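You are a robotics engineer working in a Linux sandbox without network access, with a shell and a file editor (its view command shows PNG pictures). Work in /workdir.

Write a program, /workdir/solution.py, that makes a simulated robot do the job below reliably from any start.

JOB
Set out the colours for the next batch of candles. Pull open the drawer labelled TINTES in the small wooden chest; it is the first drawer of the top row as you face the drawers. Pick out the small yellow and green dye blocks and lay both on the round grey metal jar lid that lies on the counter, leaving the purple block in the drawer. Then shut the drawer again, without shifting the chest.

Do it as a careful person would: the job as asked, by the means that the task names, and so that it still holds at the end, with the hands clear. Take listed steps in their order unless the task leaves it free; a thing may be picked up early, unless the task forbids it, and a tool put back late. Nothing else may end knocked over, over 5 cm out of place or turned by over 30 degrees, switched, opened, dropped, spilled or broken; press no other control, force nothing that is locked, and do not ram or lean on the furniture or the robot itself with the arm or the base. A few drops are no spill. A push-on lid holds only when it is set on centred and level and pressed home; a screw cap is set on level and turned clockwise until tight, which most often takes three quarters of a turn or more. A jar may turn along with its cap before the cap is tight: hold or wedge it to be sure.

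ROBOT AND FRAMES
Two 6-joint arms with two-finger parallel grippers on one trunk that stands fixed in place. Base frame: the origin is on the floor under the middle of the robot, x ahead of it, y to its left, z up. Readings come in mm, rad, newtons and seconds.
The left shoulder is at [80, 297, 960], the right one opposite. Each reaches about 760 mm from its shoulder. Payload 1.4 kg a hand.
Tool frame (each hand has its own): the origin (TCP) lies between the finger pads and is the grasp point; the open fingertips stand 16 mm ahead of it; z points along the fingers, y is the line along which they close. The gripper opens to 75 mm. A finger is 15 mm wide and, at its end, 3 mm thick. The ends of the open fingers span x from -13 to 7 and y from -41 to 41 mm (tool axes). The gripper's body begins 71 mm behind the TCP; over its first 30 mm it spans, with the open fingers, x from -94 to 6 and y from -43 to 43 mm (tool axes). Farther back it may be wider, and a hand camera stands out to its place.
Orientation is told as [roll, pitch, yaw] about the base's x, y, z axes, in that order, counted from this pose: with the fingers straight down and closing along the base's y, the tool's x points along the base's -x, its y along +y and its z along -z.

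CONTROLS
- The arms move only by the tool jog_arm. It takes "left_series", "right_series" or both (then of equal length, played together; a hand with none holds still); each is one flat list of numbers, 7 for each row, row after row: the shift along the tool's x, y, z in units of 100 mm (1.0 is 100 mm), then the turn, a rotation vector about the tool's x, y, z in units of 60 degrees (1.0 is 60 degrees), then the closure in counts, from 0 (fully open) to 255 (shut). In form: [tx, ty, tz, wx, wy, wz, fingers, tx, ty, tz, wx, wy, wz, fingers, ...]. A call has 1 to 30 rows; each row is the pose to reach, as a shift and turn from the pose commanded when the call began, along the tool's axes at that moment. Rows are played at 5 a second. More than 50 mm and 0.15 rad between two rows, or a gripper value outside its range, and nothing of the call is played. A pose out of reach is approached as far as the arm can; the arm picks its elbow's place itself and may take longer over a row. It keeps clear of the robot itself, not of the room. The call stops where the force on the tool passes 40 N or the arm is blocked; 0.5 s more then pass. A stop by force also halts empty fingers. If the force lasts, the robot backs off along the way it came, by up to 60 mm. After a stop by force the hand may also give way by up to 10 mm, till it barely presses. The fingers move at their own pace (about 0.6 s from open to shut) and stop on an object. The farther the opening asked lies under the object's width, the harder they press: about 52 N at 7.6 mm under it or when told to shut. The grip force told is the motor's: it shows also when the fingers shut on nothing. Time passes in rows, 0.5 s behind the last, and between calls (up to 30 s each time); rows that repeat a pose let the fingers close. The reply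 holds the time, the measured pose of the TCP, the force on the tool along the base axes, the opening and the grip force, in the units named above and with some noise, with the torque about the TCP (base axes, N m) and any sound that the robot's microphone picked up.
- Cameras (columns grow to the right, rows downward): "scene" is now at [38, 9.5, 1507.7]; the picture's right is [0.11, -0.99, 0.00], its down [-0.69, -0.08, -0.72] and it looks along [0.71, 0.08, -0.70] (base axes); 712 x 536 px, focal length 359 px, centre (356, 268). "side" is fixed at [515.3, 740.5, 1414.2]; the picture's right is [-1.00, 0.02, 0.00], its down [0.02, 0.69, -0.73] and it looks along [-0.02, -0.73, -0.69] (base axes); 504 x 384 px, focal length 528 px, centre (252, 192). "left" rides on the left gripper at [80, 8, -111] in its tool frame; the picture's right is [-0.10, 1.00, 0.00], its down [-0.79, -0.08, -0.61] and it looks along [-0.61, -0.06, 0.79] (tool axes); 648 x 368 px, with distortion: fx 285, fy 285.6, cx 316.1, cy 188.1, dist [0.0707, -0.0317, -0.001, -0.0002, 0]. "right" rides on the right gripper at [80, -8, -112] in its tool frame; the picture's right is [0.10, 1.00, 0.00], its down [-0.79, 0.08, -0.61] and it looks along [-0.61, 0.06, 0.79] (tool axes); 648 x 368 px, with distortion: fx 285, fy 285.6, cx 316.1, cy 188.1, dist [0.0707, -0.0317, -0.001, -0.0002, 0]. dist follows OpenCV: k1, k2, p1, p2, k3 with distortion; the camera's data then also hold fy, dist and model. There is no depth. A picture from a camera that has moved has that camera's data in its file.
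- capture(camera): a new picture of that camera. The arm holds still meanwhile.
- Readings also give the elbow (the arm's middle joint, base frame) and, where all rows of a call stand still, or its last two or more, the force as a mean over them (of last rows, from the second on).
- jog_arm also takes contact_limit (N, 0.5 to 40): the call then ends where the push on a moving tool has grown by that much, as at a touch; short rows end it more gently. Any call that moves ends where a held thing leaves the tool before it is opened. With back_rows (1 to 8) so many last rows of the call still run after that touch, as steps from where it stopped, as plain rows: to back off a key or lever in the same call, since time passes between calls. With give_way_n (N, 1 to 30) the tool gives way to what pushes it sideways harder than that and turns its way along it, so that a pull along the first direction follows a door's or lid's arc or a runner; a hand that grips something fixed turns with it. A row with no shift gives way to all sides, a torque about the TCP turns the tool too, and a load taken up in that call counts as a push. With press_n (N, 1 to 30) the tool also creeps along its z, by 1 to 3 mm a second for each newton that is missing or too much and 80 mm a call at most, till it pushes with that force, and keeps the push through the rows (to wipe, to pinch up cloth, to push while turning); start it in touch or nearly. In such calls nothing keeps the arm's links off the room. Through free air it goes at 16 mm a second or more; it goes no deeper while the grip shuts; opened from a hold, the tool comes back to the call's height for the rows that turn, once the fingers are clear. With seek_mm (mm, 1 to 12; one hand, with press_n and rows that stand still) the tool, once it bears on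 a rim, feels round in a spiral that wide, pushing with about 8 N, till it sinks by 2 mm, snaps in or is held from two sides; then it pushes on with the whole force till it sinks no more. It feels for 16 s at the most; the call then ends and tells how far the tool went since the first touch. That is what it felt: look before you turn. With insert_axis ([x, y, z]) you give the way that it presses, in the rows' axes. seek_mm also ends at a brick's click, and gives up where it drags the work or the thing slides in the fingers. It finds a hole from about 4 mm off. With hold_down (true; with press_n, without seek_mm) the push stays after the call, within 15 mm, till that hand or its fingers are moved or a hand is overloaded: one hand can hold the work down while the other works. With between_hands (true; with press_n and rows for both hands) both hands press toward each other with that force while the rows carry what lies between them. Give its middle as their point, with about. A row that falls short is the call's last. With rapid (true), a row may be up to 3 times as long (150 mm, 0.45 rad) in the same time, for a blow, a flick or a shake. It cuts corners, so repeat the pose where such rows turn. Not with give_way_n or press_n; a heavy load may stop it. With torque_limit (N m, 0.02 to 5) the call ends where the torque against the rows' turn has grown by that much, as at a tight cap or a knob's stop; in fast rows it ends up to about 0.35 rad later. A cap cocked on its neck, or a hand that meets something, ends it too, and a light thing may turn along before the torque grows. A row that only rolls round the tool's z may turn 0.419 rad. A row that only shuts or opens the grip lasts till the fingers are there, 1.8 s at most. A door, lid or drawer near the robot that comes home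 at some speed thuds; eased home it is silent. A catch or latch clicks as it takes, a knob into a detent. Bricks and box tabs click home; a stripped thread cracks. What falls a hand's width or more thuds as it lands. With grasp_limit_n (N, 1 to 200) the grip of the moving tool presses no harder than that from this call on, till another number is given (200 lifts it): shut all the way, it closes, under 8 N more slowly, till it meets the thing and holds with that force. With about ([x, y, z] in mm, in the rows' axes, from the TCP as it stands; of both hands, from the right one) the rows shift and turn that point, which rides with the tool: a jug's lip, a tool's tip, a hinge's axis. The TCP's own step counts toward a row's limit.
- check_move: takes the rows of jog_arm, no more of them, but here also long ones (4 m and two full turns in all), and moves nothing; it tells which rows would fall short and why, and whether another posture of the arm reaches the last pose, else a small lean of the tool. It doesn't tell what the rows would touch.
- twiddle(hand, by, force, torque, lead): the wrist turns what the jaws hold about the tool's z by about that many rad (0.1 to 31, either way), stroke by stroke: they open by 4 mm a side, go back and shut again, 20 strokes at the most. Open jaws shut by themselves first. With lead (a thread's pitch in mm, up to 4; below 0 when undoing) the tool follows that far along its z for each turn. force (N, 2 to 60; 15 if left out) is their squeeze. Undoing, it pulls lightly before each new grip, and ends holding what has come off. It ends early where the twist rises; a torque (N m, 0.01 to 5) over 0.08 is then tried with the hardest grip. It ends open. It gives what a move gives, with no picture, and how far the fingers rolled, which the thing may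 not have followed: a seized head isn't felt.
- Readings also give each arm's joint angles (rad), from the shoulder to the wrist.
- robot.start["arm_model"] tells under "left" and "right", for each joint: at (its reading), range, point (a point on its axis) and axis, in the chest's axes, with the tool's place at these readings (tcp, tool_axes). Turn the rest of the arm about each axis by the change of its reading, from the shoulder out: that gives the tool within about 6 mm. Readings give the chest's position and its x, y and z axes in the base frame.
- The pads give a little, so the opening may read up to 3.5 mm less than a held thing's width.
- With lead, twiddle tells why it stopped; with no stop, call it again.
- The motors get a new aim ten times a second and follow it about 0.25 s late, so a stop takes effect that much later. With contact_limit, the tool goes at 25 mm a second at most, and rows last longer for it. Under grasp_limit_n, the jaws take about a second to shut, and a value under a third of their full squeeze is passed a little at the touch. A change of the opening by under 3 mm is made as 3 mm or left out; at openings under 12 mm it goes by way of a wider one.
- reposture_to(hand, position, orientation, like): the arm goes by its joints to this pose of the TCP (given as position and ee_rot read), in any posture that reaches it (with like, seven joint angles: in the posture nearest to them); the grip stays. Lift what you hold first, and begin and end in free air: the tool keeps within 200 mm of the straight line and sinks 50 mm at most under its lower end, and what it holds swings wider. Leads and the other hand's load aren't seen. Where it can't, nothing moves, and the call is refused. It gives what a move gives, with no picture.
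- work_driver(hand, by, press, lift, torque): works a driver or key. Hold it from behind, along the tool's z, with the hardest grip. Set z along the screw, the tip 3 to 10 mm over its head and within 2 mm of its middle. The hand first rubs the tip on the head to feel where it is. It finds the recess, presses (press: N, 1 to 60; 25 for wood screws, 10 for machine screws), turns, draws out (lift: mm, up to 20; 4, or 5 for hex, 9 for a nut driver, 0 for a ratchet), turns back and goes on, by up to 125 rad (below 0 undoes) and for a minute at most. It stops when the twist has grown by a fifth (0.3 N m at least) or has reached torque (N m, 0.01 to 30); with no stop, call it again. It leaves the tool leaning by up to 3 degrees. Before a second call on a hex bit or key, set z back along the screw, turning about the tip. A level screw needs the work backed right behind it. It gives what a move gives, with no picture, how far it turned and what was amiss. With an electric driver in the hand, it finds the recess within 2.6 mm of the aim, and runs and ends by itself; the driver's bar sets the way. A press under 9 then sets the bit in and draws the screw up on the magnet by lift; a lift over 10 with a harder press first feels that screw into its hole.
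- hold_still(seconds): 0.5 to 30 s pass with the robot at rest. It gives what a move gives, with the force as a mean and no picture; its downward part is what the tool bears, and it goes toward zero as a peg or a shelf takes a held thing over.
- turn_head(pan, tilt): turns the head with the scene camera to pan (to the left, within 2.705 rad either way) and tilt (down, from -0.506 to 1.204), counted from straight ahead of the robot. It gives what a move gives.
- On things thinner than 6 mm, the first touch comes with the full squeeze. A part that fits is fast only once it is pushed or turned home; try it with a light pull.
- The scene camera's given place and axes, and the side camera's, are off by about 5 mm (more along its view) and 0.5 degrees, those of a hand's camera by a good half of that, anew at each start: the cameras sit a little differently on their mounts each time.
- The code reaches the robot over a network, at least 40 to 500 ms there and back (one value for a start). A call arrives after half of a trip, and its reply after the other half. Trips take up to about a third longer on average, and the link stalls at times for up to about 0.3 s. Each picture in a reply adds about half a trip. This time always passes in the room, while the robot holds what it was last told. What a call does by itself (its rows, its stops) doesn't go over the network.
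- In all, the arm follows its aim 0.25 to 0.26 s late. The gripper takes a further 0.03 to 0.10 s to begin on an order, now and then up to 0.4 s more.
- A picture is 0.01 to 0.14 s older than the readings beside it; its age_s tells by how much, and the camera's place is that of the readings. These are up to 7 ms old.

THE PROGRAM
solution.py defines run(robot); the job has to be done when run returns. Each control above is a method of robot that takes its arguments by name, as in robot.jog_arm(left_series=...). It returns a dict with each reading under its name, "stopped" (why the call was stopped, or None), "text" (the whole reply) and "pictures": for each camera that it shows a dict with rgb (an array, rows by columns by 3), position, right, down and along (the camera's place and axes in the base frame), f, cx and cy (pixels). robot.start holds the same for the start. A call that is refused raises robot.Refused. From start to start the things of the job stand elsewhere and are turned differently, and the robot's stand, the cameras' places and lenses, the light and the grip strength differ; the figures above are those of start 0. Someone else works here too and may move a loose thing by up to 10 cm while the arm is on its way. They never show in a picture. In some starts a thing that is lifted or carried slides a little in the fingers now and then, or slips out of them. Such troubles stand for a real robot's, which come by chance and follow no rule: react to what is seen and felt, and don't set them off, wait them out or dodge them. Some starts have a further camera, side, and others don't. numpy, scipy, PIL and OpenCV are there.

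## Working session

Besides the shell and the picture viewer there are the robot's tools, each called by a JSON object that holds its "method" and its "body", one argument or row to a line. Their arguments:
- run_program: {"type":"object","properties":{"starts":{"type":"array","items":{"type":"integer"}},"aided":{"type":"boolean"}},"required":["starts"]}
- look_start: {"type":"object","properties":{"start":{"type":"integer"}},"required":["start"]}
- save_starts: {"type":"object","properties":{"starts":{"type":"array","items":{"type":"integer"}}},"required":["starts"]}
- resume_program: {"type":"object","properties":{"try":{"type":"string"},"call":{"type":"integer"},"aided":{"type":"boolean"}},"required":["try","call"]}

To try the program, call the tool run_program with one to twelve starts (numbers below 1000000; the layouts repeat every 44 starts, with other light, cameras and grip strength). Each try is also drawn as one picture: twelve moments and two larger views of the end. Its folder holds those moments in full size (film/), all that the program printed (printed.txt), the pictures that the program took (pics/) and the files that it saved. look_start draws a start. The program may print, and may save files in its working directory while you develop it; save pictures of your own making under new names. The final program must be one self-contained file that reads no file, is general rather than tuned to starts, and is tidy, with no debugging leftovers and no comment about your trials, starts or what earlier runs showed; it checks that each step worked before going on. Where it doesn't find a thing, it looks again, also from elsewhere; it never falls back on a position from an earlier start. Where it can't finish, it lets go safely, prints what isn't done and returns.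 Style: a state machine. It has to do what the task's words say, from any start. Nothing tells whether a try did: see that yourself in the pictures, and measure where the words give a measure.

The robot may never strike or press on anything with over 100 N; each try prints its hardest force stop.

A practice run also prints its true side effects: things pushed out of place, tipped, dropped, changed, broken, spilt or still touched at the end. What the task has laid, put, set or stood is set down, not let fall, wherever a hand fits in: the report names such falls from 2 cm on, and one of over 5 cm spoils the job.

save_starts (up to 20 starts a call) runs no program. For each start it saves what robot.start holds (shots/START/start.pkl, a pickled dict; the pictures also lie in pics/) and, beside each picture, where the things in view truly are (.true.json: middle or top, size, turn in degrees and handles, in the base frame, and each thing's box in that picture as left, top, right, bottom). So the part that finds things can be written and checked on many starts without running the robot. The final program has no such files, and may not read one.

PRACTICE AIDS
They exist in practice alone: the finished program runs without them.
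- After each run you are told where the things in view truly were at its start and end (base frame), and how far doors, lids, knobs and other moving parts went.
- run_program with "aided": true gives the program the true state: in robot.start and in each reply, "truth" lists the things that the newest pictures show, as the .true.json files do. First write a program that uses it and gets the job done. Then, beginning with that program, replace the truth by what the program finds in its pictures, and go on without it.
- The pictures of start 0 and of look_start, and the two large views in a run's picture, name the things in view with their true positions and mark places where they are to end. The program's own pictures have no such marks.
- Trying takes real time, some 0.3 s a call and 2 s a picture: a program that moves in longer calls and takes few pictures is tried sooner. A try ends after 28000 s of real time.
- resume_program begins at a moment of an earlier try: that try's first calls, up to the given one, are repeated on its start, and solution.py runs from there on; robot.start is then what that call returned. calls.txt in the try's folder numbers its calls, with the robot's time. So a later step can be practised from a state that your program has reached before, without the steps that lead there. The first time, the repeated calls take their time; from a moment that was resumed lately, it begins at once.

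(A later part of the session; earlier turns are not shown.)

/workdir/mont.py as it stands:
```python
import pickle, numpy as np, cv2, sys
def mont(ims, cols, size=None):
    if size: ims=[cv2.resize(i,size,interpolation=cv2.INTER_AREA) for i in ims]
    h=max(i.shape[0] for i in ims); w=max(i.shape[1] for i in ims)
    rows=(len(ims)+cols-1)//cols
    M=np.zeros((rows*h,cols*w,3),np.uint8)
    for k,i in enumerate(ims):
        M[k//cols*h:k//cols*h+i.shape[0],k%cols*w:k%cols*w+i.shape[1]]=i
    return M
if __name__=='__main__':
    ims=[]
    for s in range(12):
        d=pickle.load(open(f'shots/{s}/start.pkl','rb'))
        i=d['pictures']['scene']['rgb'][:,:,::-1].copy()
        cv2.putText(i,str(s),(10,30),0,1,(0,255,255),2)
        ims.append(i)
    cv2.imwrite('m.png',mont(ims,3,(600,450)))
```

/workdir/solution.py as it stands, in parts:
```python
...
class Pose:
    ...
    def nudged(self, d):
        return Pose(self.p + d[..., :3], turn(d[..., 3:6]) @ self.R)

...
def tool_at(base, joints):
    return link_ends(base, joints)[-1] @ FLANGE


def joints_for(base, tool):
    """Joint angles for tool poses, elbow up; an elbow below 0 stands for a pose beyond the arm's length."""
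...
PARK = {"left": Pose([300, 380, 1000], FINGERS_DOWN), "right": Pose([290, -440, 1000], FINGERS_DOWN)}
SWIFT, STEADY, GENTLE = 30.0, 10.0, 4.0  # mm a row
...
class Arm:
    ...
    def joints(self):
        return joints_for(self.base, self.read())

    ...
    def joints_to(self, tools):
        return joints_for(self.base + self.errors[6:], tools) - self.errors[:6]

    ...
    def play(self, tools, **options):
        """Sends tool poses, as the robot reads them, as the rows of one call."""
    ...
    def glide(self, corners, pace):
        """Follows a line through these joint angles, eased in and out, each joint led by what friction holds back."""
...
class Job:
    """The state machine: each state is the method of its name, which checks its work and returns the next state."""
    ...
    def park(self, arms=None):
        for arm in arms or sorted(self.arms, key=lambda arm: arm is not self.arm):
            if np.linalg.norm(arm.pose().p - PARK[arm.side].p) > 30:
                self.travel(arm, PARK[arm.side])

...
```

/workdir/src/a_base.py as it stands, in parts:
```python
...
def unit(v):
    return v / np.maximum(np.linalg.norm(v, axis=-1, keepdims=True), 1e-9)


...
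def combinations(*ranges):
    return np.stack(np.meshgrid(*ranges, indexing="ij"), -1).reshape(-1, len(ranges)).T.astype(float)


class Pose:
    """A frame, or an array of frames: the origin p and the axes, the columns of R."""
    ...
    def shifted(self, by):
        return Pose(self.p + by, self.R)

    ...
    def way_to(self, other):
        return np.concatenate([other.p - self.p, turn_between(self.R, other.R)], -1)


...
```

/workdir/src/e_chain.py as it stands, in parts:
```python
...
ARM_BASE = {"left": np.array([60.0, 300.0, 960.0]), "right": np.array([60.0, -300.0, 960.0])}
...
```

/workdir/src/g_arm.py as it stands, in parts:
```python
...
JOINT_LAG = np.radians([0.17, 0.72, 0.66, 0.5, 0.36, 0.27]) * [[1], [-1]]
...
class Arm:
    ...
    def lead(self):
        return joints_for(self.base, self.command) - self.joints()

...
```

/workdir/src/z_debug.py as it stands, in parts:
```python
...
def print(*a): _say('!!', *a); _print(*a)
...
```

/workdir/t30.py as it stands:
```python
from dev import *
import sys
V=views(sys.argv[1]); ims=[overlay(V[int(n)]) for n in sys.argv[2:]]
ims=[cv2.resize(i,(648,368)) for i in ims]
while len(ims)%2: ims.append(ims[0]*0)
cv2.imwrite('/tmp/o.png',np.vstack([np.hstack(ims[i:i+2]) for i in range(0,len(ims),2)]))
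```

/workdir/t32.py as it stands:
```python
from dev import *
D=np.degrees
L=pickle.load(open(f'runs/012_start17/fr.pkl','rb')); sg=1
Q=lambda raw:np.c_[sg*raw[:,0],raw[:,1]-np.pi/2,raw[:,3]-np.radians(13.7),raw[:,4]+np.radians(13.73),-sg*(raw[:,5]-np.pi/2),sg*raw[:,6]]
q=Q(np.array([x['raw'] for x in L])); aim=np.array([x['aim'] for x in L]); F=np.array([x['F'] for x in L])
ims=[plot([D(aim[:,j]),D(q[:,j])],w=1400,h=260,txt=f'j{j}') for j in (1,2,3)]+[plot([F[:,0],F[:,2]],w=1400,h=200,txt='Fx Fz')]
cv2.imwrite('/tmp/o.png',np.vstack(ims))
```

View /tmp/o.png

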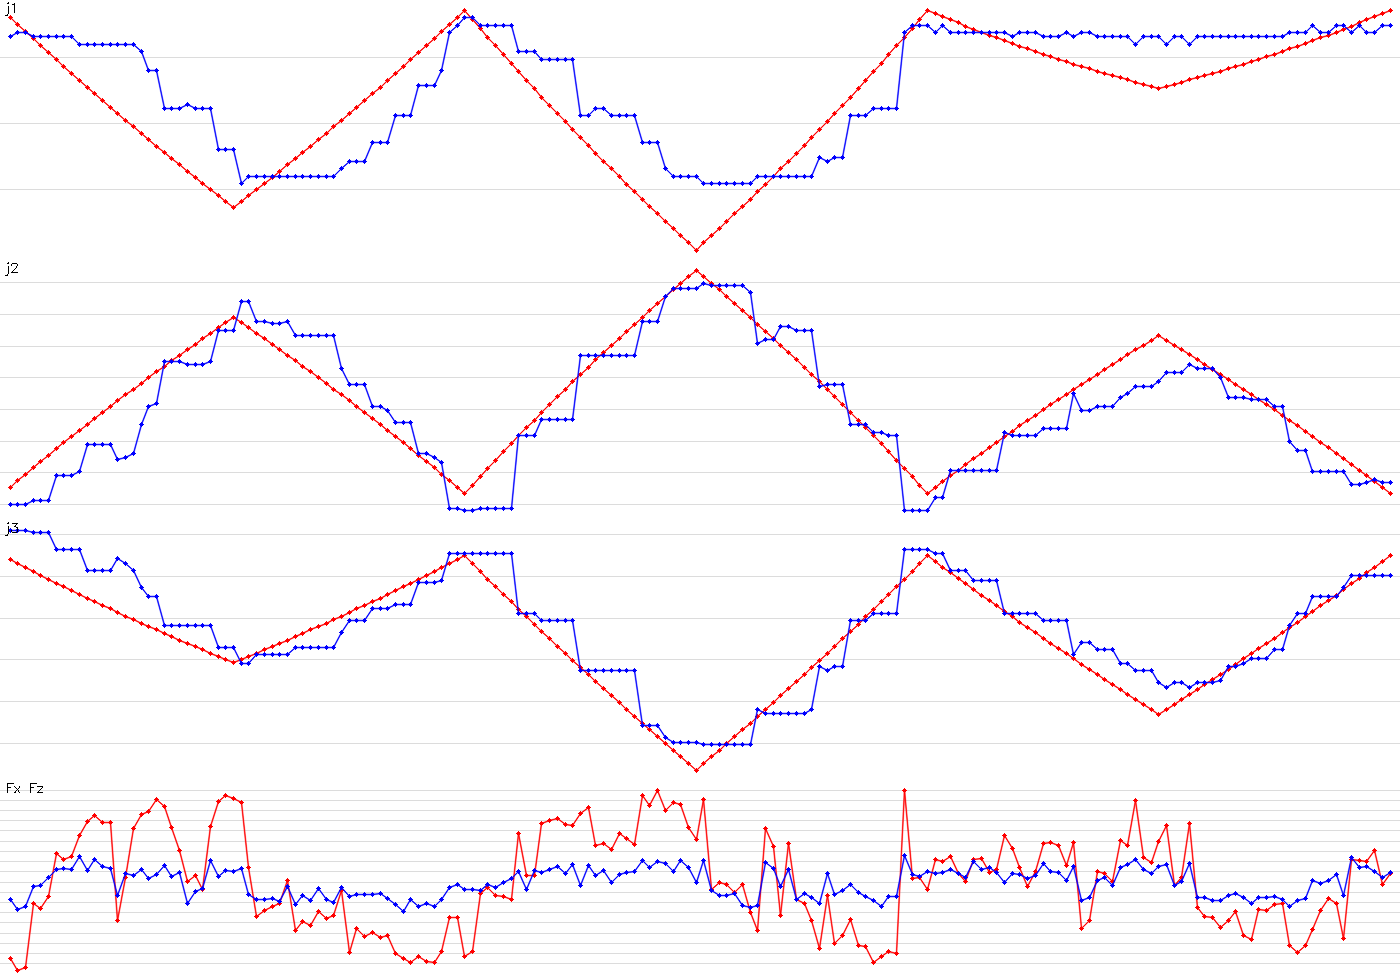

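```bash
cd /workdir; cat > /tmp/exp.py <<'EOF'

import pickle
def run(robot):
    job = Job(robot); job.park(); L = []
    arm = job.arms[1]
    q = np.radians([0, -36, 23, 83, 0, 0])
    arm.glide(q, SWIFT)
    def rec(tag):
        r = arm.link.readings; s = arm.side
        L.append(dict(tag=tag, raw=r[s + '_joint angles'], F=r[s + '_force'], q=arm.joints(), aim=joints_for(arm.base, arm.command), p=arm.command.p.copy()))
    base = arm.command
    for tag, d in (('x', [0.2, 0, 0, 0, 0, 0]), ('pitch', [0, 0, 0, 0, 0.001, 0]), ('z', [0, 0, 0.4, 0, 0, 0])):
        for sg in [-1] * 30 + [1] * 30:
            base = base.nudged(sg * np.array(d, float))
            q = joints_for(arm.base, base) + np.outer([1, -1, 1, -1], [0, 0, 0, 0, 0, 0.007])
            arm.play(tool_at(arm.base, q)); rec(tag)
    arm.glide(arm.joints_to(PARK[arm.side]), SWIFT)
    pickle.dump(L, open('fr.pkl', 'wb'))
EOF
cat src/[a-y]_*.py /tmp/exp.py > solution.py; sed -i 's/012_start17/013_start17/' t32.py
```

```text
(no output)
```

{"method": "run_program", "body": {
  "starts": [17]
}}

```text
start 17: the program ran to its end; ended at 299 s after 184 calls; force stops 0; side effects: none; picture: runs/013_start17/film.png
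truly, at the start (base frame, mm): dye drawer middle [731.0, -73.0, 830.0], slid to 0.0 (shut 0.0, open 100.0); metal jar lid middle [620.0, 90.0, 726.0], turned -69.0 degrees; wick drawer middle [731.0, -180.0, 830.0], slid to 0.0 (shut 0.0, open 100.0); tag drawer middle [731.0, -288.0, 830.0], slid to 0.0 (shut 0.0, open 100.0); cork drawer middle [731.0, -180.0, 753.0], slid to 0.0 (shut 0.0, open 100.0); small drawer chest middle [752.0, -180.0, 801.0], turned -90.0 degrees; sundries drawer middle [731.0, -288.0, 753.0], slid to 0.0 (shut 0.0, open 100.0); clip drawer middle [731.0, -73.0, 753.0], slid to 0.0 (shut 0.0, open 100.0)
truly, at the end (base frame, mm): dye drawer middle [731.0, -73.0, 830.0], slid to 0.0 (shut 0.0, open 100.0); metal jar lid middle [620.0, 90.0, 726.0], turned -69.0 degrees; black hot plate dial middle [641.0, 525.0, 786.0], turned to 0.0 degrees (shut 0.0, open 180.0)
truly, parts that move: dye drawer slides from 0 (shut) to 100 (open) mm: 0 at the start, 0 to 0 on the way, 0 at the end; wick drawer slides from 0 (shut) to 100 (open) mm: 0 at the start, 0 to 0 on the way, 0 at the end; tag drawer slides from 0 (shut) to 100 (open) mm: 0 at the start, 0 to 0 on the way, 0 at the end; cork drawer slides from 0 (shut) to 100 (open) mm: 0 at the start, 0 to 0 on the way, 0 at the end; sundries drawer slides from 0 (shut) to 100 (open) mm: 0 at the start, 0 to 0 on the way, 0 at the end; clip drawer slides from 0 (shut) to 100 (open) mm: 0 at the start, 0 to 0 on the way, 0 at the end; black hot plate dial turns from 0 (shut) to 180 (open) degrees: 0 at the start, 0 to 0 on the way, 0 at the end
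```

```bash
cd /workdir; python t32.py
```

```text
(no output)
```

View /tmp/o.png

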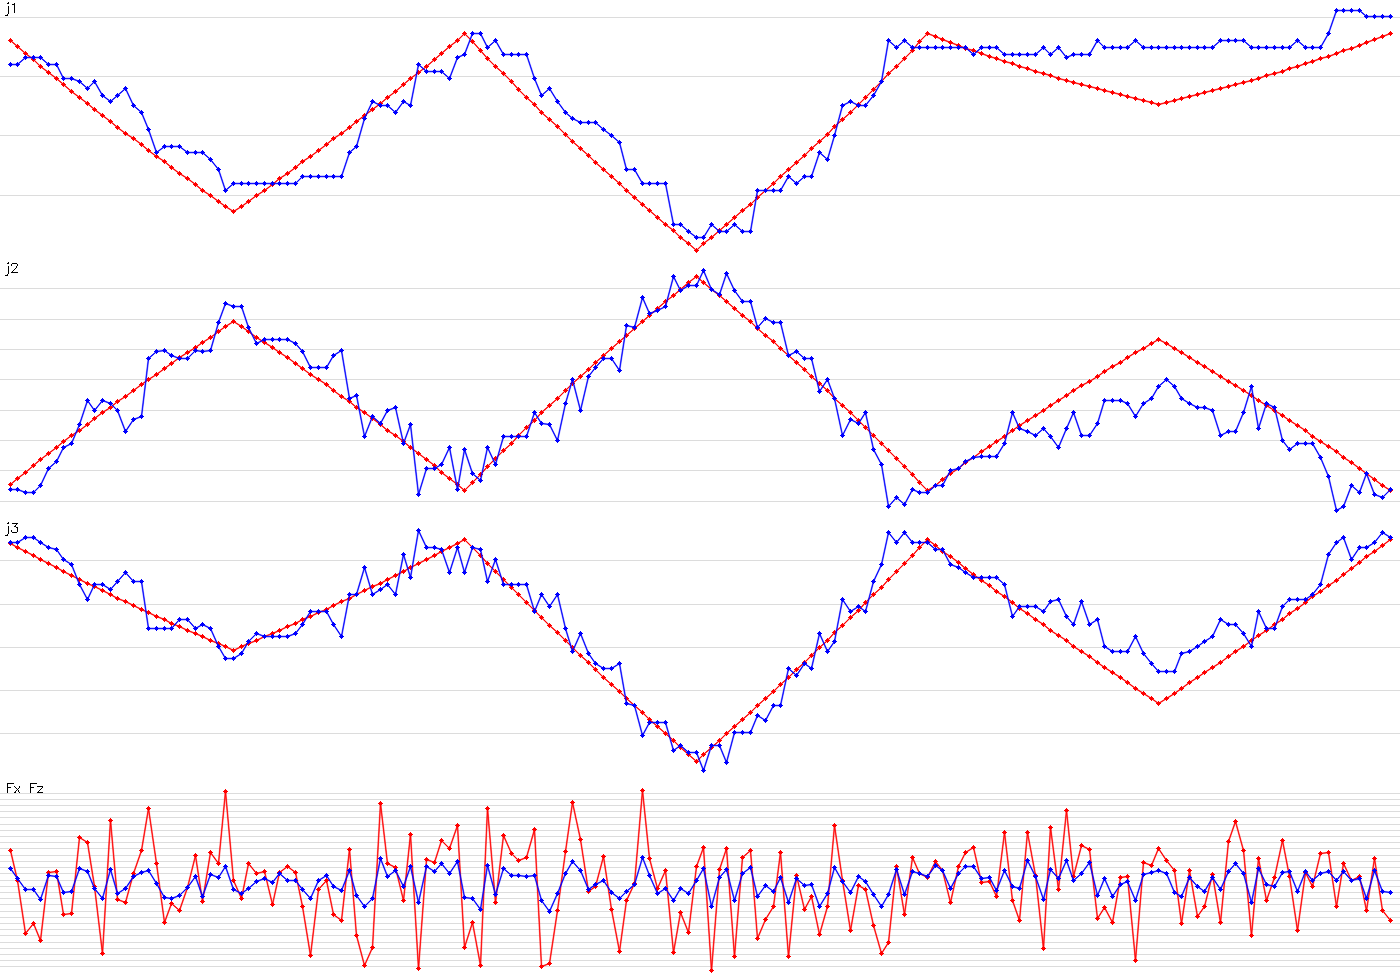

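```bash
cd /workdir; cat > /tmp/exp.py <<'EOF'

import pickle
def run(robot):
    job = Job(robot); job.park(); L = []
    arm = job.arms[1]
    def rec(tag):
        r = arm.link.readings; s = arm.side
        L.append(dict(tag=tag, raw=r[s + '_joint angles'], F=r[s + '_force'], q=arm.joints(), aim=joints_for(arm.base, arm.command), p=arm.command.p.copy()))
    for name, q in (('far', np.radians([0, -36, 23, 83, 0, 0])), ('near', np.radians([0, -70, 75, 65, 0, 0]))):
        arm.glide(q, SWIFT)
        d = np.radians([2, 3, 3, 3, 2, 2]) * [1, -1, 1, -1, 1, 1]
        for tag, f in (('step', [1, 1, 1, 0]), ('stepneg', [-1, -1, -1, 0]), ('ramp', [1, 1, 1, .7, .45, .25, .1, 0]), ('rampneg', [-1, -1, -1, -.7, -.45, -.25, -.1, 0])):
            for k in range(20):
                arm.play(tool_at(arm.base, q + np.outer(f, d))); rec(name + ' ' + tag)
    arm.glide(arm.joints_to(PARK[arm.side]), SWIFT)
    pickle.dump(L, open('fr.pkl', 'wb'))
EOF
cat src/[a-y]_*.py /tmp/exp.py > solution.py
```

```text
(no output)
```

{"method": "run_program", "body": {
  "starts": [17]
}}

```text
start 17: the program ran to its end; ended at 333 s after 165 calls; force stops 0; side effects: none; picture: runs/014_start17/film.png
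truly, at the start (base frame, mm): dye drawer middle [731.0, -73.0, 830.0], slid to 0.0 (shut 0.0, open 100.0); metal jar lid middle [620.0, 90.0, 726.0], turned -69.0 degrees; wick drawer middle [731.0, -180.0, 830.0], slid to 0.0 (shut 0.0, open 100.0); tag drawer middle [731.0, -288.0, 830.0], slid to 0.0 (shut 0.0, open 100.0); cork drawer middle [731.0, -180.0, 753.0], slid to 0.0 (shut 0.0, open 100.0); small drawer chest middle [752.0, -180.0, 801.0], turned -90.0 degrees; sundries drawer middle [731.0, -288.0, 753.0], slid to 0.0 (shut 0.0, open 100.0); clip drawer middle [731.0, -73.0, 753.0], slid to 0.0 (shut 0.0, open 100.0)
truly, at the end (base frame, mm): dye drawer middle [731.0, -73.0, 830.0], slid to 0.0 (shut 0.0, open 100.0); metal jar lid middle [620.0, 90.0, 726.0], turned -69.0 degrees; black hot plate dial middle [641.0, 525.0, 786.0], turned to 0.0 degrees (shut 0.0, open 180.0)
truly, parts that move: dye drawer slides from 0 (shut) to 100 (open) mm: 0 at the start, 0 to 0 on the way, 0 at the end; wick drawer slides from 0 (shut) to 100 (open) mm: 0 at the start, 0 to 0 on the way, 0 at the end; tag drawer slides from 0 (shut) to 100 (open) mm: 0 at the start, 0 to 0 on the way, 0 at the end; cork drawer slides from 0 (shut) to 100 (open) mm: 0 at the start, 0 to 0 on the way, 0 at the end; sundries drawer slides from 0 (shut) to 100 (open) mm: 0 at the start, 0 to 0 on the way, 0 at the end; clip drawer slides from 0 (shut) to 100 (open) mm: 0 at the start, 0 to 0 on the way, 0 at the end; black hot plate dial turns from 0 (shut) to 180 (open) degrees: 0 at the start, 0 to 0 on the way, 0 at the end
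```

```bash
cd /workdir; cat > t33.py <<'EOF'
from dev import *
D=np.degrees
L=pickle.load(open(f'runs/014_start17/fr.pkl','rb')); sg=1; B=ARM_BASE['right']
Q=lambda raw:np.c_[sg*raw[:,0],raw[:,1]-np.pi/2,raw[:,3]-np.radians(13.7),raw[:,4]+np.radians(13.73),-sg*(raw[:,5]-np.pi/2),sg*raw[:,6]]
for tag in dict.fromkeys(x['tag'] for x in L):
    l=[x for x in L if x['tag']==tag]
    q=Q(np.array([x['raw'] for x in l])); aim=np.array([x['aim'] for x in l]); e=tool_at(B,aim).way_to(tool_at(B,np.array([x['q'] for x in l])))*[1,1,1,1e3,1e3,1e3]
    print(tag,'lead',D(aim-q).mean(0),'sd',D(q).std(0),'| cart sd',e.std(0))
    if 'neg' not in tag: print('   elbow',D(aim-q)[:,2])
EOF
python t33.py
```

```text
far step lead [-0.3   0.3   0.84 -0.34 -0.35 -0.23] sd [0.15 0.57 1.25 0.67 0.14 0.17] | cart sd [1.24 1.16 2.08 2.22 4.19 1.92]
   elbow [ 1.18  0.89  1.92  1.98  2.9   0.2  -1.12  0.72  1.41  0.89 -1.4   1.12 -1.12  0.72  2.61  2.72  1.58  0.09  0.2  -0.77]
far stepneg lead [ 0.26 -1.26  0.66 -0.66  0.23  0.35] sd [0.16 0.73 1.47 0.81 0.11 0.17] | cart sd [1.16 1.33 2.33 1.59 4.48 1.5 ]
far ramp lead [-0.22  0.43  0.07  0.01 -0.29 -0.19] sd [0.07 0.42 0.81 0.46 0.09 0.08] | cart sd [0.68 0.59 1.29 1.74 3.06 1.2 ]
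   elbow [ 0.78  1.41 -0.2   0.6  -0.31 -0.03  0.49 -0.43 -0.77 -0.6   0.78  1.18 -1.17 -0.03 -1.69 -0.31  0.6  -0.48  0.2   1.29]
far rampneg lead [ 0.17 -0.95  0.18 -0.24  0.4   0.19] sd [0.07 0.44 0.84 0.54 0.11 0.09] | cart sd [0.57 0.6  1.28 1.44 3.96 1.73]
near step lead [-0.29  0.74 -0.79  0.54 -0.26 -0.19] sd [0.16 0.27 0.35 0.21 0.13 0.16] | cart sd [1.06 1.01 0.75 1.91 2.28 1.28]
   elbow [-1.08 -0.51  0.01 -1.03 -1.2  -1.48 -1.03 -0.91 -0.8  -0.68 -0.51 -0.68 -0.91 -1.03 -0.91 -0.39 -0.62 -0.68 -0.22 -1.2 ]
near stepneg lead [ 0.18 -0.93  0.42 -0.44  0.26  0.3 ] sd [0.17 0.36 0.52 0.25 0.12 0.18] | cart sd [1.71 1.17 0.76 1.76 2.19 0.82]
near ramp lead [-0.17  0.52 -0.45  0.25 -0.36 -0.13] sd [0.09 0.12 0.18 0.15 0.13 0.11] | cart sd [0.53 0.74 0.6  1.93 1.83 1.77]
   elbow [-0.62 -0.39 -0.28 -0.51 -0.28 -0.51 -0.39 -0.22 -0.91 -0.28 -0.68 -0.28 -0.39 -0.28 -0.51 -0.22 -0.51 -0.39 -0.62 -0.62]
near rampneg lead [ 0.17 -0.89  0.54 -0.44  0.39  0.23] sd [0.08 0.14 0.23 0.18 0.1  0.12] | cart sd [0.61 0.67 0.68 1.54 1.86 1.25]
```

```bash
cd /workdir; cat > simarm.py <<'EOF'
from dev import *
D=np.degrees; B=ARM_BASE['right']
class Sim:
    """batched: N arms"""
    def __init__(s,q,rng,lag=(0.2,0.78,0.6,0.45,0.4,0.22),sp=0.28,sr=0.002,k=0.035,tol=(1.0,0.01)):
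        s.q=q.copy(); s.c=q.copy(); s.last=q.copy(); s.rng=rng; s.lag=np.radians(lag)*np.exp(0.12*rng.normal(size=q.shape)); s.sp,s.sr,s.k,s.tol=sp,sr,k,tol
        s.T=tool_at(B,q); s.bias=np.c_[0.15*rng.normal(size=(len(q),3)),0.001*rng.normal(size=(len(q),3))]
    def play(s,rows,active=None):
        for r in rows:
            T=tool_at(B,r); d=tool_at(B,s.last).way_to(T); mv=(np.abs(d).max(1)>1e-7)
            if active is not None: mv&=active
            sp=np.hypot(s.sp,s.k*np.linalg.norm(d[:,:3],axis=1))[:,None]; n=s.rng.normal(size=d.shape)*np.c_[sp,sp,sp,np.full((len(d),3),s.sr)]
            T=T.nudged(n+s.bias); prev=s.T; w=prev.way_to(T)
            for f in (0.5,1):
                U=prev.nudged(f*w); e=tool_at(B,s.c).way_to(U)
                up=mv&((np.linalg.norm(e[:,:3],axis=1)>s.tol[0])|(np.linalg.norm(e[:,3:],axis=1)>s.tol[1]))
                s.c=np.where(up[:,None],joints_for(B,U),s.c)
                if f==1: s.q=np.clip(s.q,s.c-s.lag,s.c+s.lag)
            s.T=Pose(np.where(mv[:,None],T.p,prev.p),np.where(mv[:,None,None],T.R,prev.R)); s.last=np.where(mv[:,None],r,s.last)
    def read(s): return s.q+np.radians(0.025)*s.rng.normal(size=s.q.shape)
if __name__=='__main__':
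    rng=np.random.default_rng(0)
    for name,q in (('far',np.radians([0,-36,23,83,0,0])),('near',np.radians([0,-70,75,65,0,0]))):
        q=np.tile(q,(400,1)); d=np.radians([2,3,3,3,2,2])*[1,-1,1,-1,1,1]
        for tag,f in (('step',[1,1,1,0]),('ramp',[1,1,1,.7,.45,.25,.1,0]),('rampneg',[-1,-1,-1,-.7,-.45,-.25,-.1,0])):
            s=Sim(q,rng); s.lag[:]=s.lag.mean(0); s.bias*=0; s.play([q+x*d for x in f]); e=tool_at(B,q).way_to(tool_at(B,s.q))*[1,1,1,1e3,1e3,1e3]
            print(name,tag,'lead',D(q-s.q).mean(0),'sd',D(s.q).std(0),'| cart sd',e.std(0))
EOF
python simarm.py
```

```text
far step lead [-0.21  0.71 -0.38  0.38 -0.39 -0.23] sd [0.12 0.62 1.16 0.7  0.14 0.16] | cart sd [1.1  1.01 1.37 1.92 5.08 2.13]
far ramp lead [-0.21  0.68 -0.32  0.3  -0.38 -0.21] sd [0.05 0.28 0.49 0.34 0.12 0.11] | cart sd [0.45 0.36 1.04 1.84 3.7  1.83]
far rampneg lead [ 0.2  -0.73  0.4  -0.37  0.39  0.21] sd [0.05 0.27 0.48 0.33 0.12 0.1 ] | cart sd [0.47 0.31 0.95 1.88 3.5  1.75]
near step lead [-0.21  0.79 -0.62  0.46 -0.39 -0.24] sd [0.13 0.22 0.36 0.26 0.14 0.16] | cart sd [0.86 0.83 0.86 2.   1.97 1.89]
near ramp lead [-0.2   0.77 -0.56  0.42 -0.4  -0.21] sd [0.06 0.12 0.18 0.17 0.12 0.11] | cart sd [0.29 0.3  0.33 1.82 1.92 1.89]
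near rampneg lead [ 0.2  -0.79  0.58 -0.44  0.39  0.21] sd [0.07 0.12 0.18 0.17 0.12 0.12] | cart sd [0.29 0.32 0.34 1.91 2.01 1.99]
```

```bash
cd /workdir; sed -i 's/lag=(0.2,0.78,0.6,0.45,0.4,0.22),sp=0.28/lag=(0.19,0.74,0.52,0.38,0.38,0.2),sp=0.48/' simarm.py; python simarm.py; cat > t34.py <<'EOF'
from simarm import *
N=600
def jac(q):
    return np.stack([tool_at(B,q).way_to(tool_at(B,q+1e-4*e))/1e-4 for e in np.eye(6)],-1)
def polA(now,goal,cmd):
    lag=JOINT_LAG[0]; lead=cmd-now; most=np.radians(.6)
    aim=goal+np.where(goal>now,lead.clip(lag,lag+most),lead.clip(-lag-most,-lag))
    return np.where(np.abs(goal-now)>np.radians(.04),aim,cmd)
def polB(w=60,lam=(1,1,1,1,1,1),damp=40,thr=0.05,lags=(0.18,0.7,0.35,0.3,0.3,0.2),most=0.2,subset=0):
    lag=np.radians(lags)
    def f(now,goal,cmd):
        W=np.array([1,1,1,w,w,w]); J=jac(now)*W[:,None]; e=tool_at(B,now).way_to(tool_at(B,goal))*W; lead=cmd-now
        def solve(mask):
            Jm=J*mask[:,None,:]
            return np.linalg.solve(Jm.swapaxes(1,2)@Jm+np.diag((damp*np.array(lam))**2),(Jm.swapaxes(1,2)@e[...,None]))[...,0]
        if subset:
            best=np.full(len(now),np.inf); d=np.zeros_like(now)
            for m in combinations(*[[0,1]]*5,[0]).T:
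                x=solve(np.tile(m,(len(now),1))); res=((e-(J@x[...,None])[...,0])**2).sum(1)
                slack=np.maximum(lag-np.sign(x)*lead,0)
                res+=(subset*(m*np.linalg.norm(J[:,:3],axis=1)*(0.15*slack+np.radians(0.05)))**2).sum(1)
                b=res<best; best=np.where(b,res,best); d[b]=x[b]
            move=np.abs(d)>1e-9
        else:
            d=solve(np.ones_like(now)); move=np.abs(d)>np.radians(thr); d=solve(move*1.0)
        m=np.radians(most)
        aim=now+d+np.where(d>0,lead.clip(lag,lag+m),lead.clip(-lag-m,-lag))
        return np.where(move,aim,cmd)
    return f
def polC(gain=1.0):
    def f(now,goal,cmd): return cmd+gain*(goal-now)
    return f
def trial(pol,q0,rows=2,seed=0,calls=4,tol=1.0,glag=(0.18,0.7,0.4,0.33,0.35,0.2)):
    rng=np.random.default_rng(seed); q0=np.tile(np.radians(q0),(N,1)); T=tool_at(B,q0)
    d=unit(np.c_[-rng.random(N)*0.8,0.2*rng.normal(size=N),np.ones(N)])
    qs=joints_for(B,T.shifted(25*d)); s=Sim(qs,rng); lead=np.sign(q0-qs)*np.radians(glag)
    u=np.linspace(0,1,9)[1:]; s.play([qs+(q0-qs)*x*x*(3-2*x)+lead for x in u]); cmd=q0+lead
    e0=tool_at(B,s.q).p-T.p
    G=T.shifted(1.2*rng.normal(size=(N,3))); goal=joints_for(B,G); n=np.zeros(N); act=np.ones(N,bool); out=[]
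    for k in range(calls):
        now=s.read(); e=tool_at(B,s.q).p-G.p+0.1*rng.normal(size=(N,3)); act&=np.linalg.norm(e*[1,1,0.6],axis=1)>tol
        aim=np.where(act[:,None],pol(now,goal,cmd),cmd); s.play(np.linspace(cmd,aim,rows+1)[1:],act); cmd=aim; n+=act
        e=tool_at(B,s.q).p-G.p; out.append(np.sqrt((e**2).mean(0)))
    return e0.mean(0),e0.std(0),out,n.mean(),np.percentile(np.linalg.norm(e*[1,1,.6],axis=1),95)
POS=dict(far=[0,-36,23,83,0,0],mid=[0,-50,45,75,10,0],near=[0,-70,75,65,0,0])
if __name__=='__main__':
  for name,pol,rows in (('A',polA,2),('B',polB(),2),('B1row',polB(),1),('Bsub1',polB(subset=1),2),('Bsub3',polB(subset=3),2),('Bsub3 1row',polB(subset=3),1),('C',polC(),2)):
    for p,q in POS.items():
        m,sd,out,n,p95=trial(pol,q,rows); print('%-10s %-4s'%(name,p),('first',m,sd) if name=='A' else '','1:',out[0],'4:',out[-1],'calls %.1f p95 %.1f'%(n,p95))
EOF
python t34.py
```

```text
far step lead [-0.2   0.67 -0.3   0.31 -0.37 -0.22] sd [0.13 0.65 1.24 0.74 0.14 0.17] | cart sd [1.12 1.08 1.37 1.92 4.71 2.13]
far ramp lead [-0.19  0.61 -0.2   0.22 -0.36 -0.19] sd [0.07 0.34 0.61 0.39 0.12 0.11] | cart sd [0.59 0.56 1.43 1.85 4.19 1.83]
far rampneg lead [ 0.19 -0.66  0.29 -0.28  0.37  0.19] sd [0.07 0.31 0.59 0.37 0.12 0.11] | cart sd [0.58 0.49 1.2  1.88 3.75 1.76]
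near step lead [-0.2   0.75 -0.54  0.39 -0.37 -0.22] sd [0.14 0.24 0.39 0.27 0.14 0.17] | cart sd [0.95 0.91 0.95 2.   1.97 1.89]
near ramp lead [-0.19  0.72 -0.47  0.34 -0.38 -0.19] sd [0.08 0.14 0.22 0.19 0.12 0.12] | cart sd [0.47 0.49 0.5  1.83 2.01 1.88]
near rampneg lead [ 0.19 -0.75  0.49 -0.36  0.37  0.19] sd [0.09 0.15 0.22 0.2  0.12 0.13] | cart sd [0.49 0.52 0.52 1.95 2.21 2.01]
A          far  ('first', array([ 0.52,  0.03, -0.11]), array([1.3 , 0.56, 2.77])) 1: [1.27 0.59 2.46] 4: [1.01 0.54 2.01] calls 2.4 p95 3.8
A          mid  ('first', array([0.16, 0.03, 0.14]), array([1.09, 0.55, 1.9 ])) 1: [1.2  0.59 1.7 ] 4: [0.82 0.51 1.21] calls 2.2 p95 2.4
A          near ('first', array([0.02, 0.02, 0.2 ]), array([0.83, 0.54, 1.28])) 1: [1.08 0.59 1.35] 4: [0.83 0.51 1.  ] calls 2.1 p95 2.3
B          far   1: [1.52 0.59 2.65] 4: [1.17 0.55 2.09] calls 2.7 p95 3.8
B          mid   1: [1.03 0.59 1.53] 4: [0.73 0.48 1.09] calls 2.2 p95 2.0
B          near  1: [0.83 0.58 1.15] 4: [0.55 0.48 0.81] calls 1.8 p95 1.5
B1row      far   1: [1.18 0.62 2.13] 4: [0.91 0.55 1.56] calls 2.4 p95 3.0
B1row      mid   1: [0.84 0.61 1.28] 4: [0.53 0.45 0.84] calls 2.0 p95 1.4
B1row      near  1: [0.76 0.59 0.98] 4: [0.48 0.43 0.7 ] calls 1.6 p95 1.1
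Bsub1      far   1: [1.31 0.64 2.48] 4: [0.63 0.43 1.48] calls 2.5 p95 2.3
Bsub1      mid   1: [1.01 0.64 1.63] 4: [0.54 0.44 0.91] calls 2.2 p95 1.4
Bsub1      near  1: [0.87 0.64 1.36] 4: [0.51 0.43 0.78] calls 1.9 p95 1.2
Bsub3      far   1: [1.34 0.66 2.63] 4: [0.77 0.4  1.78] calls 2.6 p95 2.6
Bsub3      mid   1: [1.05 0.65 1.71] 4: [0.57 0.4  1.03] calls 2.3 p95 1.6
Bsub3      near  1: [0.89 0.66 1.42] 4: [0.56 0.42 0.94] calls 2.1 p95 1.5
Bsub3 1row far   1: [1.22 0.61 2.31] 4: [0.79 0.42 1.76] calls 2.6 p95 2.9
Bsub3 1row mid   1: [0.93 0.62 1.56] 4: [0.59 0.44 1.01] calls 2.2 p95 1.6
Bsub3 1row near  1: [0.83 0.61 1.2 ] 4: [0.58 0.42 0.95] calls 2.0 p95 1.6
C          far   1: [1.23 0.93 4.08] 4: [0.92 0.62 2.97] calls 3.1 p95 4.5
C          mid   1: [1.25 0.9  2.9 ] 4: [0.84 0.62 1.83] calls 3.1 p95 2.8
C          near  1: [1.16 0.85 2.24] 4: [0.86 0.61 1.52] calls 2.9 p95 2.4
```

```bash
cd /workdir; sed -i 's/0.15\*rng.normal(size=(len(q),3)),0.001\*rng/0.3*rng.normal(size=(len(q),3)),0.0012*rng/' simarm.py; cat > t35.py <<'EOF'
from t34 import *
base=dict(w=60,damp=40,thr=0.05,lags=(0.18,0.7,0.35,0.3,0.3,0.2),most=0.2)
def ev(name,**k):
    r=[trial(polB(**{**base,**k}),q,1,calls=3) for q in POS.values()]
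    print('%-40s'%name,' | '.join('%s c%.1f p95 %.1f'%(x[2][-1],x[3],x[4]) for x in r))
ev('base')
for k,vs in dict(w=[20,120],damp=[10,20,80],thr=[0.02,0.1],most=[0,0.6],lags=[(0.18,0.55,0.35,0.3,0.3,0.2),(0.18,0.7,0.2,0.2,0.3,0.2),(0.18,0.7,0.5,0.38,0.35,0.2),(0.12,0.5,0.25,0.2,0.25,0.15)],lam=[(1,3,1,1,1,1),(1,1,3,3,1,1),(1,1,3,1,1,1),(1,10,1,1,1,1)]).items():
    for v in vs: ev(f'{k}={v}',**{k:v})
EOF
python t35.py
```

```text
base                                     [1.09 0.57 1.97] c2.1 p95 3.5 | [0.65 0.53 1.1 ] c1.9 p95 2.0 | [0.54 0.47 0.77] c1.6 p95 1.3
w=20                                     [1.21 0.63 2.17] c2.2 p95 3.6 | [0.7  0.55 1.03] c1.8 p95 2.1 | [0.53 0.49 0.79] c1.6 p95 1.5
w=120                                    [0.96 0.55 1.67] c2.1 p95 3.0 | [0.67 0.49 1.04] c1.9 p95 1.9 | [0.57 0.49 0.81] c1.7 p95 1.6
damp=10                                  [0.78 0.54 1.55] c2.0 p95 2.5 | [0.67 0.51 1.08] c1.8 p95 1.9 | [0.6  0.5  0.82] c1.6 p95 1.6
damp=20                                  [0.94 0.56 1.68] c2.1 p95 3.0 | [0.63 0.5  1.03] c1.9 p95 1.8 | [0.57 0.5  0.81] c1.7 p95 1.5
damp=80                                  [1.1  0.61 2.02] c2.2 p95 3.6 | [0.68 0.53 1.07] c1.9 p95 2.0 | [0.53 0.47 0.78] c1.6 p95 1.4
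thr=0.02                                 [1.18 0.59 2.07] c2.1 p95 3.8 | [0.67 0.54 1.09] c1.8 p95 2.1 | [0.53 0.49 0.74] c1.6 p95 1.3
thr=0.1                                  [1.1  0.58 2.15] c2.2 p95 3.4 | [0.64 0.55 1.06] c1.9 p95 1.9 | [0.6  0.5  0.76] c1.7 p95 1.5
most=0                                   [1.01 0.52 1.85] c2.1 p95 3.1 | [0.66 0.49 1.02] c1.9 p95 1.8 | [0.61 0.47 0.83] c1.7 p95 1.6
most=0.6                                 [1.36 0.63 2.32] c2.2 p95 4.1 | [0.72 0.55 1.11] c1.9 p95 2.2 | [0.6  0.49 0.82] c1.7 p95 1.7
lags=(0.18, 0.55, 0.35, 0.3, 0.3, 0.2)   [1.08 0.55 1.74] c2.1 p95 3.1 | [0.63 0.51 0.98] c1.9 p95 1.8 | [0.53 0.47 0.78] c1.6 p95 1.3
lags=(0.18, 0.7, 0.2, 0.2, 0.3, 0.2)     [0.95 0.54 1.85] c2.1 p95 3.1 | [0.64 0.52 1.1 ] c1.9 p95 2.0 | [0.59 0.49 0.86] c1.8 p95 1.6
lags=(0.18, 0.7, 0.5, 0.38, 0.35, 0.2)   [1.36 0.59 2.31] c2.2 p95 4.2 | [0.78 0.51 1.13] c1.9 p95 2.2 | [0.58 0.51 0.77] c1.6 p95 1.6
lags=(0.12, 0.5, 0.25, 0.2, 0.25, 0.15)  [0.94 0.53 1.59] c2.1 p95 2.7 | [0.63 0.49 1.05] c2.0 p95 1.8 | [0.55 0.45 0.84] c1.8 p95 1.4
lam=(1, 3, 1, 1, 1, 1)                   [1.05 0.58 2.16] c2.1 p95 3.7 | [0.63 0.52 1.04] c1.8 p95 1.8 | [0.54 0.49 0.76] c1.5 p95 1.5
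lam=(1, 1, 3, 3, 1, 1)                   [1.18 0.58 2.08] c2.2 p95 3.5 | [0.7  0.51 1.03] c1.8 p95 2.1 | [0.53 0.48 0.77] c1.6 p95 1.4
lam=(1, 1, 3, 1, 1, 1)                   [1.3  0.55 2.42] c2.3 p95 4.3 | [0.67 0.51 1.  ] c1.9 p95 1.9 | [0.5  0.49 0.73] c1.6 p95 1.3
lam=(1, 10, 1, 1, 1, 1)                  [0.81 0.52 2.13] c2.2 p95 3.2 | [0.63 0.5  1.14] c1.9 p95 2.0 | [0.56 0.49 0.78] c1.6 p95 1.5
```

```bash
cd /workdir; python t30.py runs/009_start28 96 140 212 215 221 260
```

```text
(no output)
```

View /tmp/o.png

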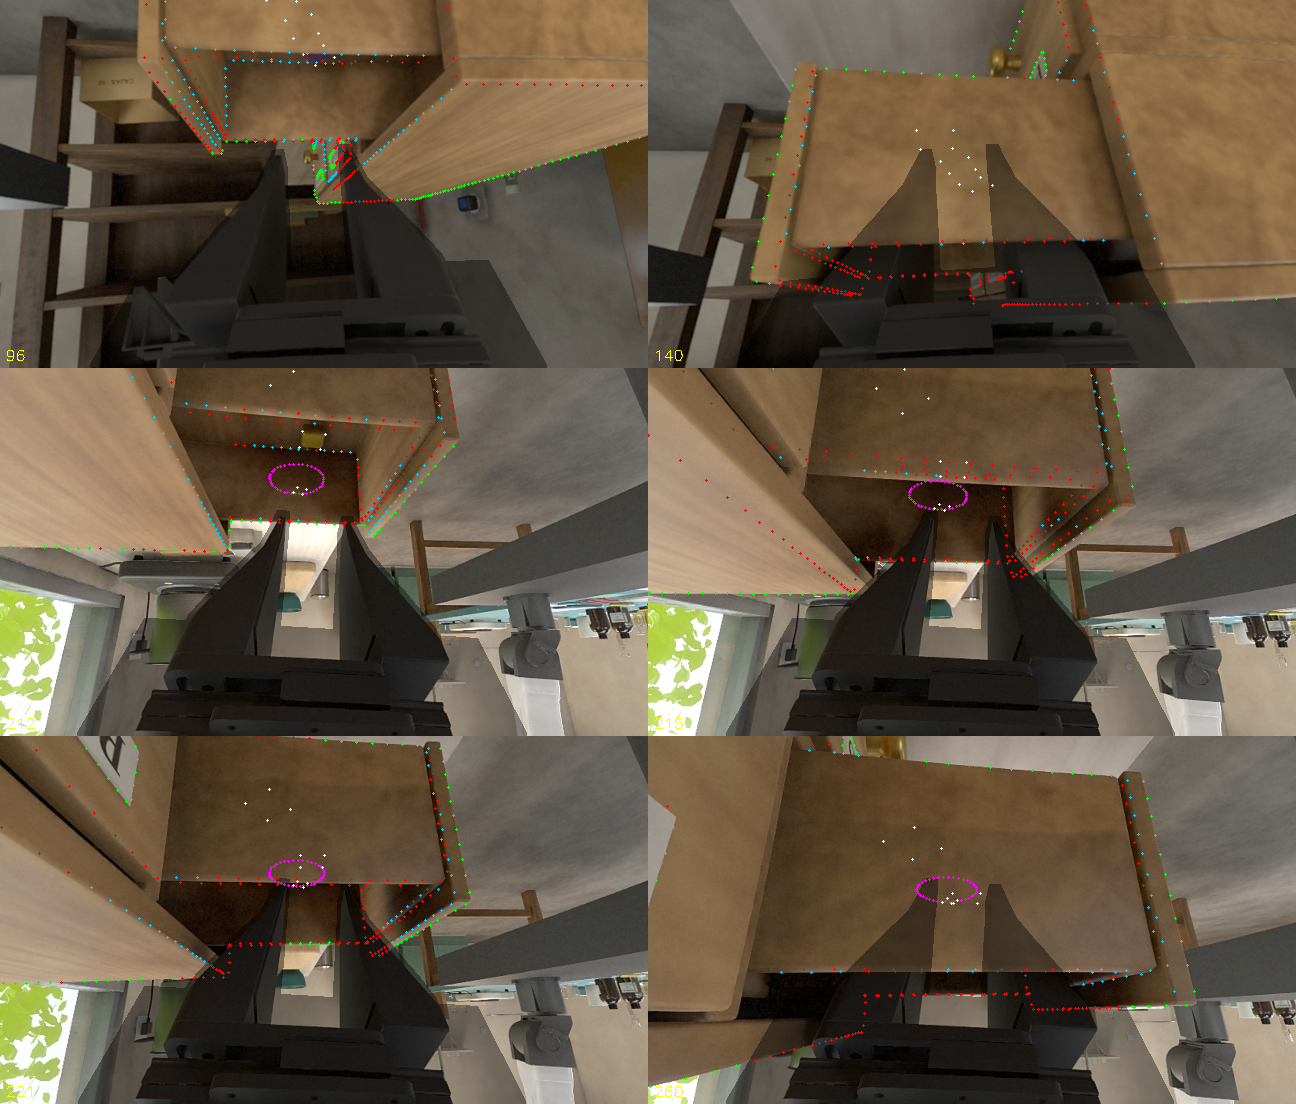

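```bash
cd /workdir; cat > t35.py <<'EOF'
from t34 import *
def polD(lags=(0.18,0.7,0.45,0.35,0.35,0.2),frac=0.7,soft=0.1,keep=0.0):
    lag=np.radians(lags)
    def f(now,goal,cmd):
        d=goal-now; s=np.clip(d/np.radians(soft),-1,1); lead=cmd-now
        return goal+frac*lag*s+keep*(1-np.abs(s))*lead.clip(-lag,lag)
    return f
def ev(name,pol,**k):
    r=[trial(pol,q,1,calls=3,**k) for q in POS.values()]
    print('%-40s'%name,' | '.join('%s c%.1f p95 %.1f'%(x[2][-1],x[3],x[4]) for x in r))
for frac in (0.5,0.7,0.85,1):
    for soft in (0.03,0.1,0.25):
        for keep in (0,0.7): ev(f'{frac} {soft} {keep}',polD(frac=frac,soft=soft,keep=keep))
for glag in [(0.18,0.7,0.4,0.33,0.35,0.2),(0.18,0.7,0.5,0.38,0.35,0.2),(0.18,0.6,0.3,0.25,0.35,0.2)]:
    print(glag,[ (x[0],x[1]) for x in [trial(polD(),q,1,calls=1,glag=glag) for q in POS.values()]])
EOF
python t35.py
```

```text
0.5 0.03 0                               [0.71 0.68 1.88] c2.4 p95 2.5 | [0.71 0.66 1.6 ] c2.3 p95 2.3 | [0.79 0.6  1.3 ] c2.1 p95 2.2
0.5 0.03 0.7                             [0.72 0.67 1.91] c2.4 p95 2.6 | [0.72 0.66 1.6 ] c2.3 p95 2.3 | [0.8  0.6  1.31] c2.1 p95 2.2
0.5 0.1 0                                [0.68 0.65 1.96] c2.4 p95 2.5 | [0.68 0.64 1.56] c2.3 p95 2.3 | [0.76 0.58 1.27] c2.1 p95 2.1
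0.5 0.1 0.7                              [0.7  0.64 1.9 ] c2.4 p95 2.5 | [0.71 0.63 1.57] c2.3 p95 2.3 | [0.77 0.58 1.26] c2.1 p95 2.1
0.5 0.25 0                               [0.7  0.74 1.96] c2.5 p95 2.6 | [0.69 0.69 1.57] c2.3 p95 2.2 | [0.78 0.61 1.27] c2.2 p95 2.0
0.5 0.25 0.7                             [0.7  0.64 1.98] c2.4 p95 2.6 | [0.68 0.62 1.59] c2.3 p95 2.2 | [0.77 0.57 1.28] c2.2 p95 2.1
0.7 0.03 0                               [0.65 0.55 1.46] c2.1 p95 2.1 | [0.66 0.54 1.21] c2.0 p95 1.9 | [0.64 0.51 1.06] c1.8 p95 1.8
0.7 0.03 0.7                             [0.64 0.56 1.47] c2.1 p95 2.1 | [0.65 0.55 1.23] c2.0 p95 1.9 | [0.65 0.52 1.07] c1.9 p95 1.8
0.7 0.1 0                                [0.61 0.55 1.51] c2.1 p95 2.1 | [0.63 0.54 1.19] c2.0 p95 1.9 | [0.63 0.49 1.01] c1.8 p95 1.7
0.7 0.1 0.7                              [0.62 0.54 1.47] c2.1 p95 2.1 | [0.64 0.52 1.24] c2.0 p95 1.9 | [0.64 0.49 1.04] c1.9 p95 1.8
0.7 0.25 0                               [0.63 0.66 1.67] c2.3 p95 2.4 | [0.64 0.63 1.29] c2.1 p95 1.9 | [0.67 0.56 1.06] c2.0 p95 1.8
0.7 0.25 0.7                             [0.66 0.57 1.59] c2.2 p95 2.2 | [0.64 0.55 1.27] c2.1 p95 1.9 | [0.66 0.5  1.03] c1.9 p95 1.8
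0.85 0.03 0                              [0.64 0.49 1.29] c1.8 p95 1.9 | [0.57 0.48 1.03] c1.8 p95 1.8 | [0.58 0.47 0.88] c1.7 p95 1.5
0.85 0.03 0.7                            [0.64 0.49 1.33] c1.8 p95 2.0 | [0.58 0.48 1.02] c1.8 p95 1.8 | [0.58 0.48 0.88] c1.7 p95 1.5
0.85 0.1 0                               [0.59 0.48 1.28] c1.9 p95 1.9 | [0.57 0.47 1.  ] c1.8 p95 1.6 | [0.58 0.46 0.85] c1.7 p95 1.5
0.85 0.1 0.7                             [0.59 0.48 1.3 ] c1.9 p95 1.9 | [0.6  0.47 1.02] c1.8 p95 1.7 | [0.59 0.46 0.85] c1.7 p95 1.5
0.85 0.25 0                              [0.61 0.61 1.44] c2.0 p95 2.1 | [0.6  0.58 1.13] c2.0 p95 1.9 | [0.6  0.53 0.95] c1.8 p95 1.6
0.85 0.25 0.7                            [0.63 0.53 1.34] c2.0 p95 2.0 | [0.6  0.52 1.07] c1.9 p95 1.7 | [0.58 0.48 0.9 ] c1.8 p95 1.6
1 0.03 0                                 [0.59 0.46 1.16] c1.7 p95 1.6 | [0.57 0.45 0.9 ] c1.7 p95 1.5 | [0.53 0.46 0.76] c1.5 p95 1.4
1 0.03 0.7                               [0.6  0.46 1.19] c1.7 p95 1.7 | [0.58 0.45 0.9 ] c1.7 p95 1.5 | [0.52 0.46 0.76] c1.5 p95 1.4
1 0.1 0                                  [0.58 0.45 1.14] c1.7 p95 1.6 | [0.55 0.43 0.91] c1.7 p95 1.5 | [0.53 0.44 0.77] c1.5 p95 1.4
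1 0.1 0.7                                [0.59 0.44 1.18] c1.7 p95 1.7 | [0.56 0.44 0.91] c1.7 p95 1.5 | [0.54 0.44 0.77] c1.5 p95 1.3
1 0.25 0                                 [0.6  0.58 1.42] c2.0 p95 2.2 | [0.58 0.55 1.03] c1.9 p95 1.8 | [0.56 0.5  0.83] c1.7 p95 1.5
1 0.25 0.7                               [0.6  0.5  1.25] c1.9 p95 2.0 | [0.58 0.48 0.97] c1.8 p95 1.6 | [0.56 0.46 0.83] c1.7 p95 1.4
(0.18, 0.7, 0.4, 0.33, 0.35, 0.2) [(array([ 0.52,  0.03, -0.11]), array([1.33, 0.61, 2.79])), (array([0.17, 0.03, 0.14]), array([1.11, 0.61, 1.93])), (array([0.03, 0.02, 0.2 ]), array([0.87, 0.6 , 1.3 ]))]
(0.18, 0.7, 0.5, 0.38, 0.35, 0.2) [(array([ 0.67,  0.03, -0.17]), array([1.56, 0.61, 2.92])), (array([ 0.24,  0.03, -0.  ]), array([1.32, 0.61, 2.12])), (array([-0.1 ,  0.02, -0.14]), array([1. , 0.6, 1.4]))]
(0.18, 0.6, 0.3, 0.25, 0.35, 0.2) [(array([0.27, 0.03, 0.26]), array([1.16, 0.61, 2.46])), (array([-0.01,  0.03,  0.83]), array([0.98, 0.61, 1.72])), (array([0.06, 0.02, 1.19]), array([0.84, 0.6 , 1.29]))]
```

```bash
cd /workdir; cat > /tmp/exp.py <<'EOF'

import pickle
def run(robot):
    job = Job(robot); job.park(); L = []
    for arm in job.arms:
        def rec(tag):
            r = arm.link.readings; s = arm.side
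            L.append(dict(tag=s + ' ' + tag, q=arm.joints(), aim=joints_for(arm.base, arm.command)))
        for phase in ('before', 'after'):
            if phase == 'after':
                arm.glide(arm.joints_to(PARK[arm.side]), SWIFT)
                r = robot.reposture_to(hand=arm.side, position=PARK[arm.side].p.tolist(), orientation=[0, 0, 0], like=list(arm.link.readings[arm.side + '_joint angles']))
                print(r['t'] - arm.link.readings['t'], r[arm.side + '_position'], r[arm.side + '_ee_rot'], r['stopped'])
                arm.link.readings.update(r); arm.command = PARK[arm.side]
            q = np.radians([30 if arm.side == 'right' else -30, -55, 50, 80, 10, 30])
            arm.glide(q, SWIFT)
            d = np.radians([1.5, 2, 2, 2, 1.5, 1.5]) * [1, -1, 1, -1, 1, 1]
            for k in range(16):
                arm.play(tool_at(arm.base, q + (-1) ** k * np.outer([1, 0.4, 0], d))); rec(phase)
        arm.glide(arm.joints_to(PARK[arm.side]), SWIFT)
    pickle.dump(L, open('fr.pkl', 'wb'))
EOF
cat src/[a-y]_*.py /tmp/exp.py > solution.py
```

```text
(no output)
```

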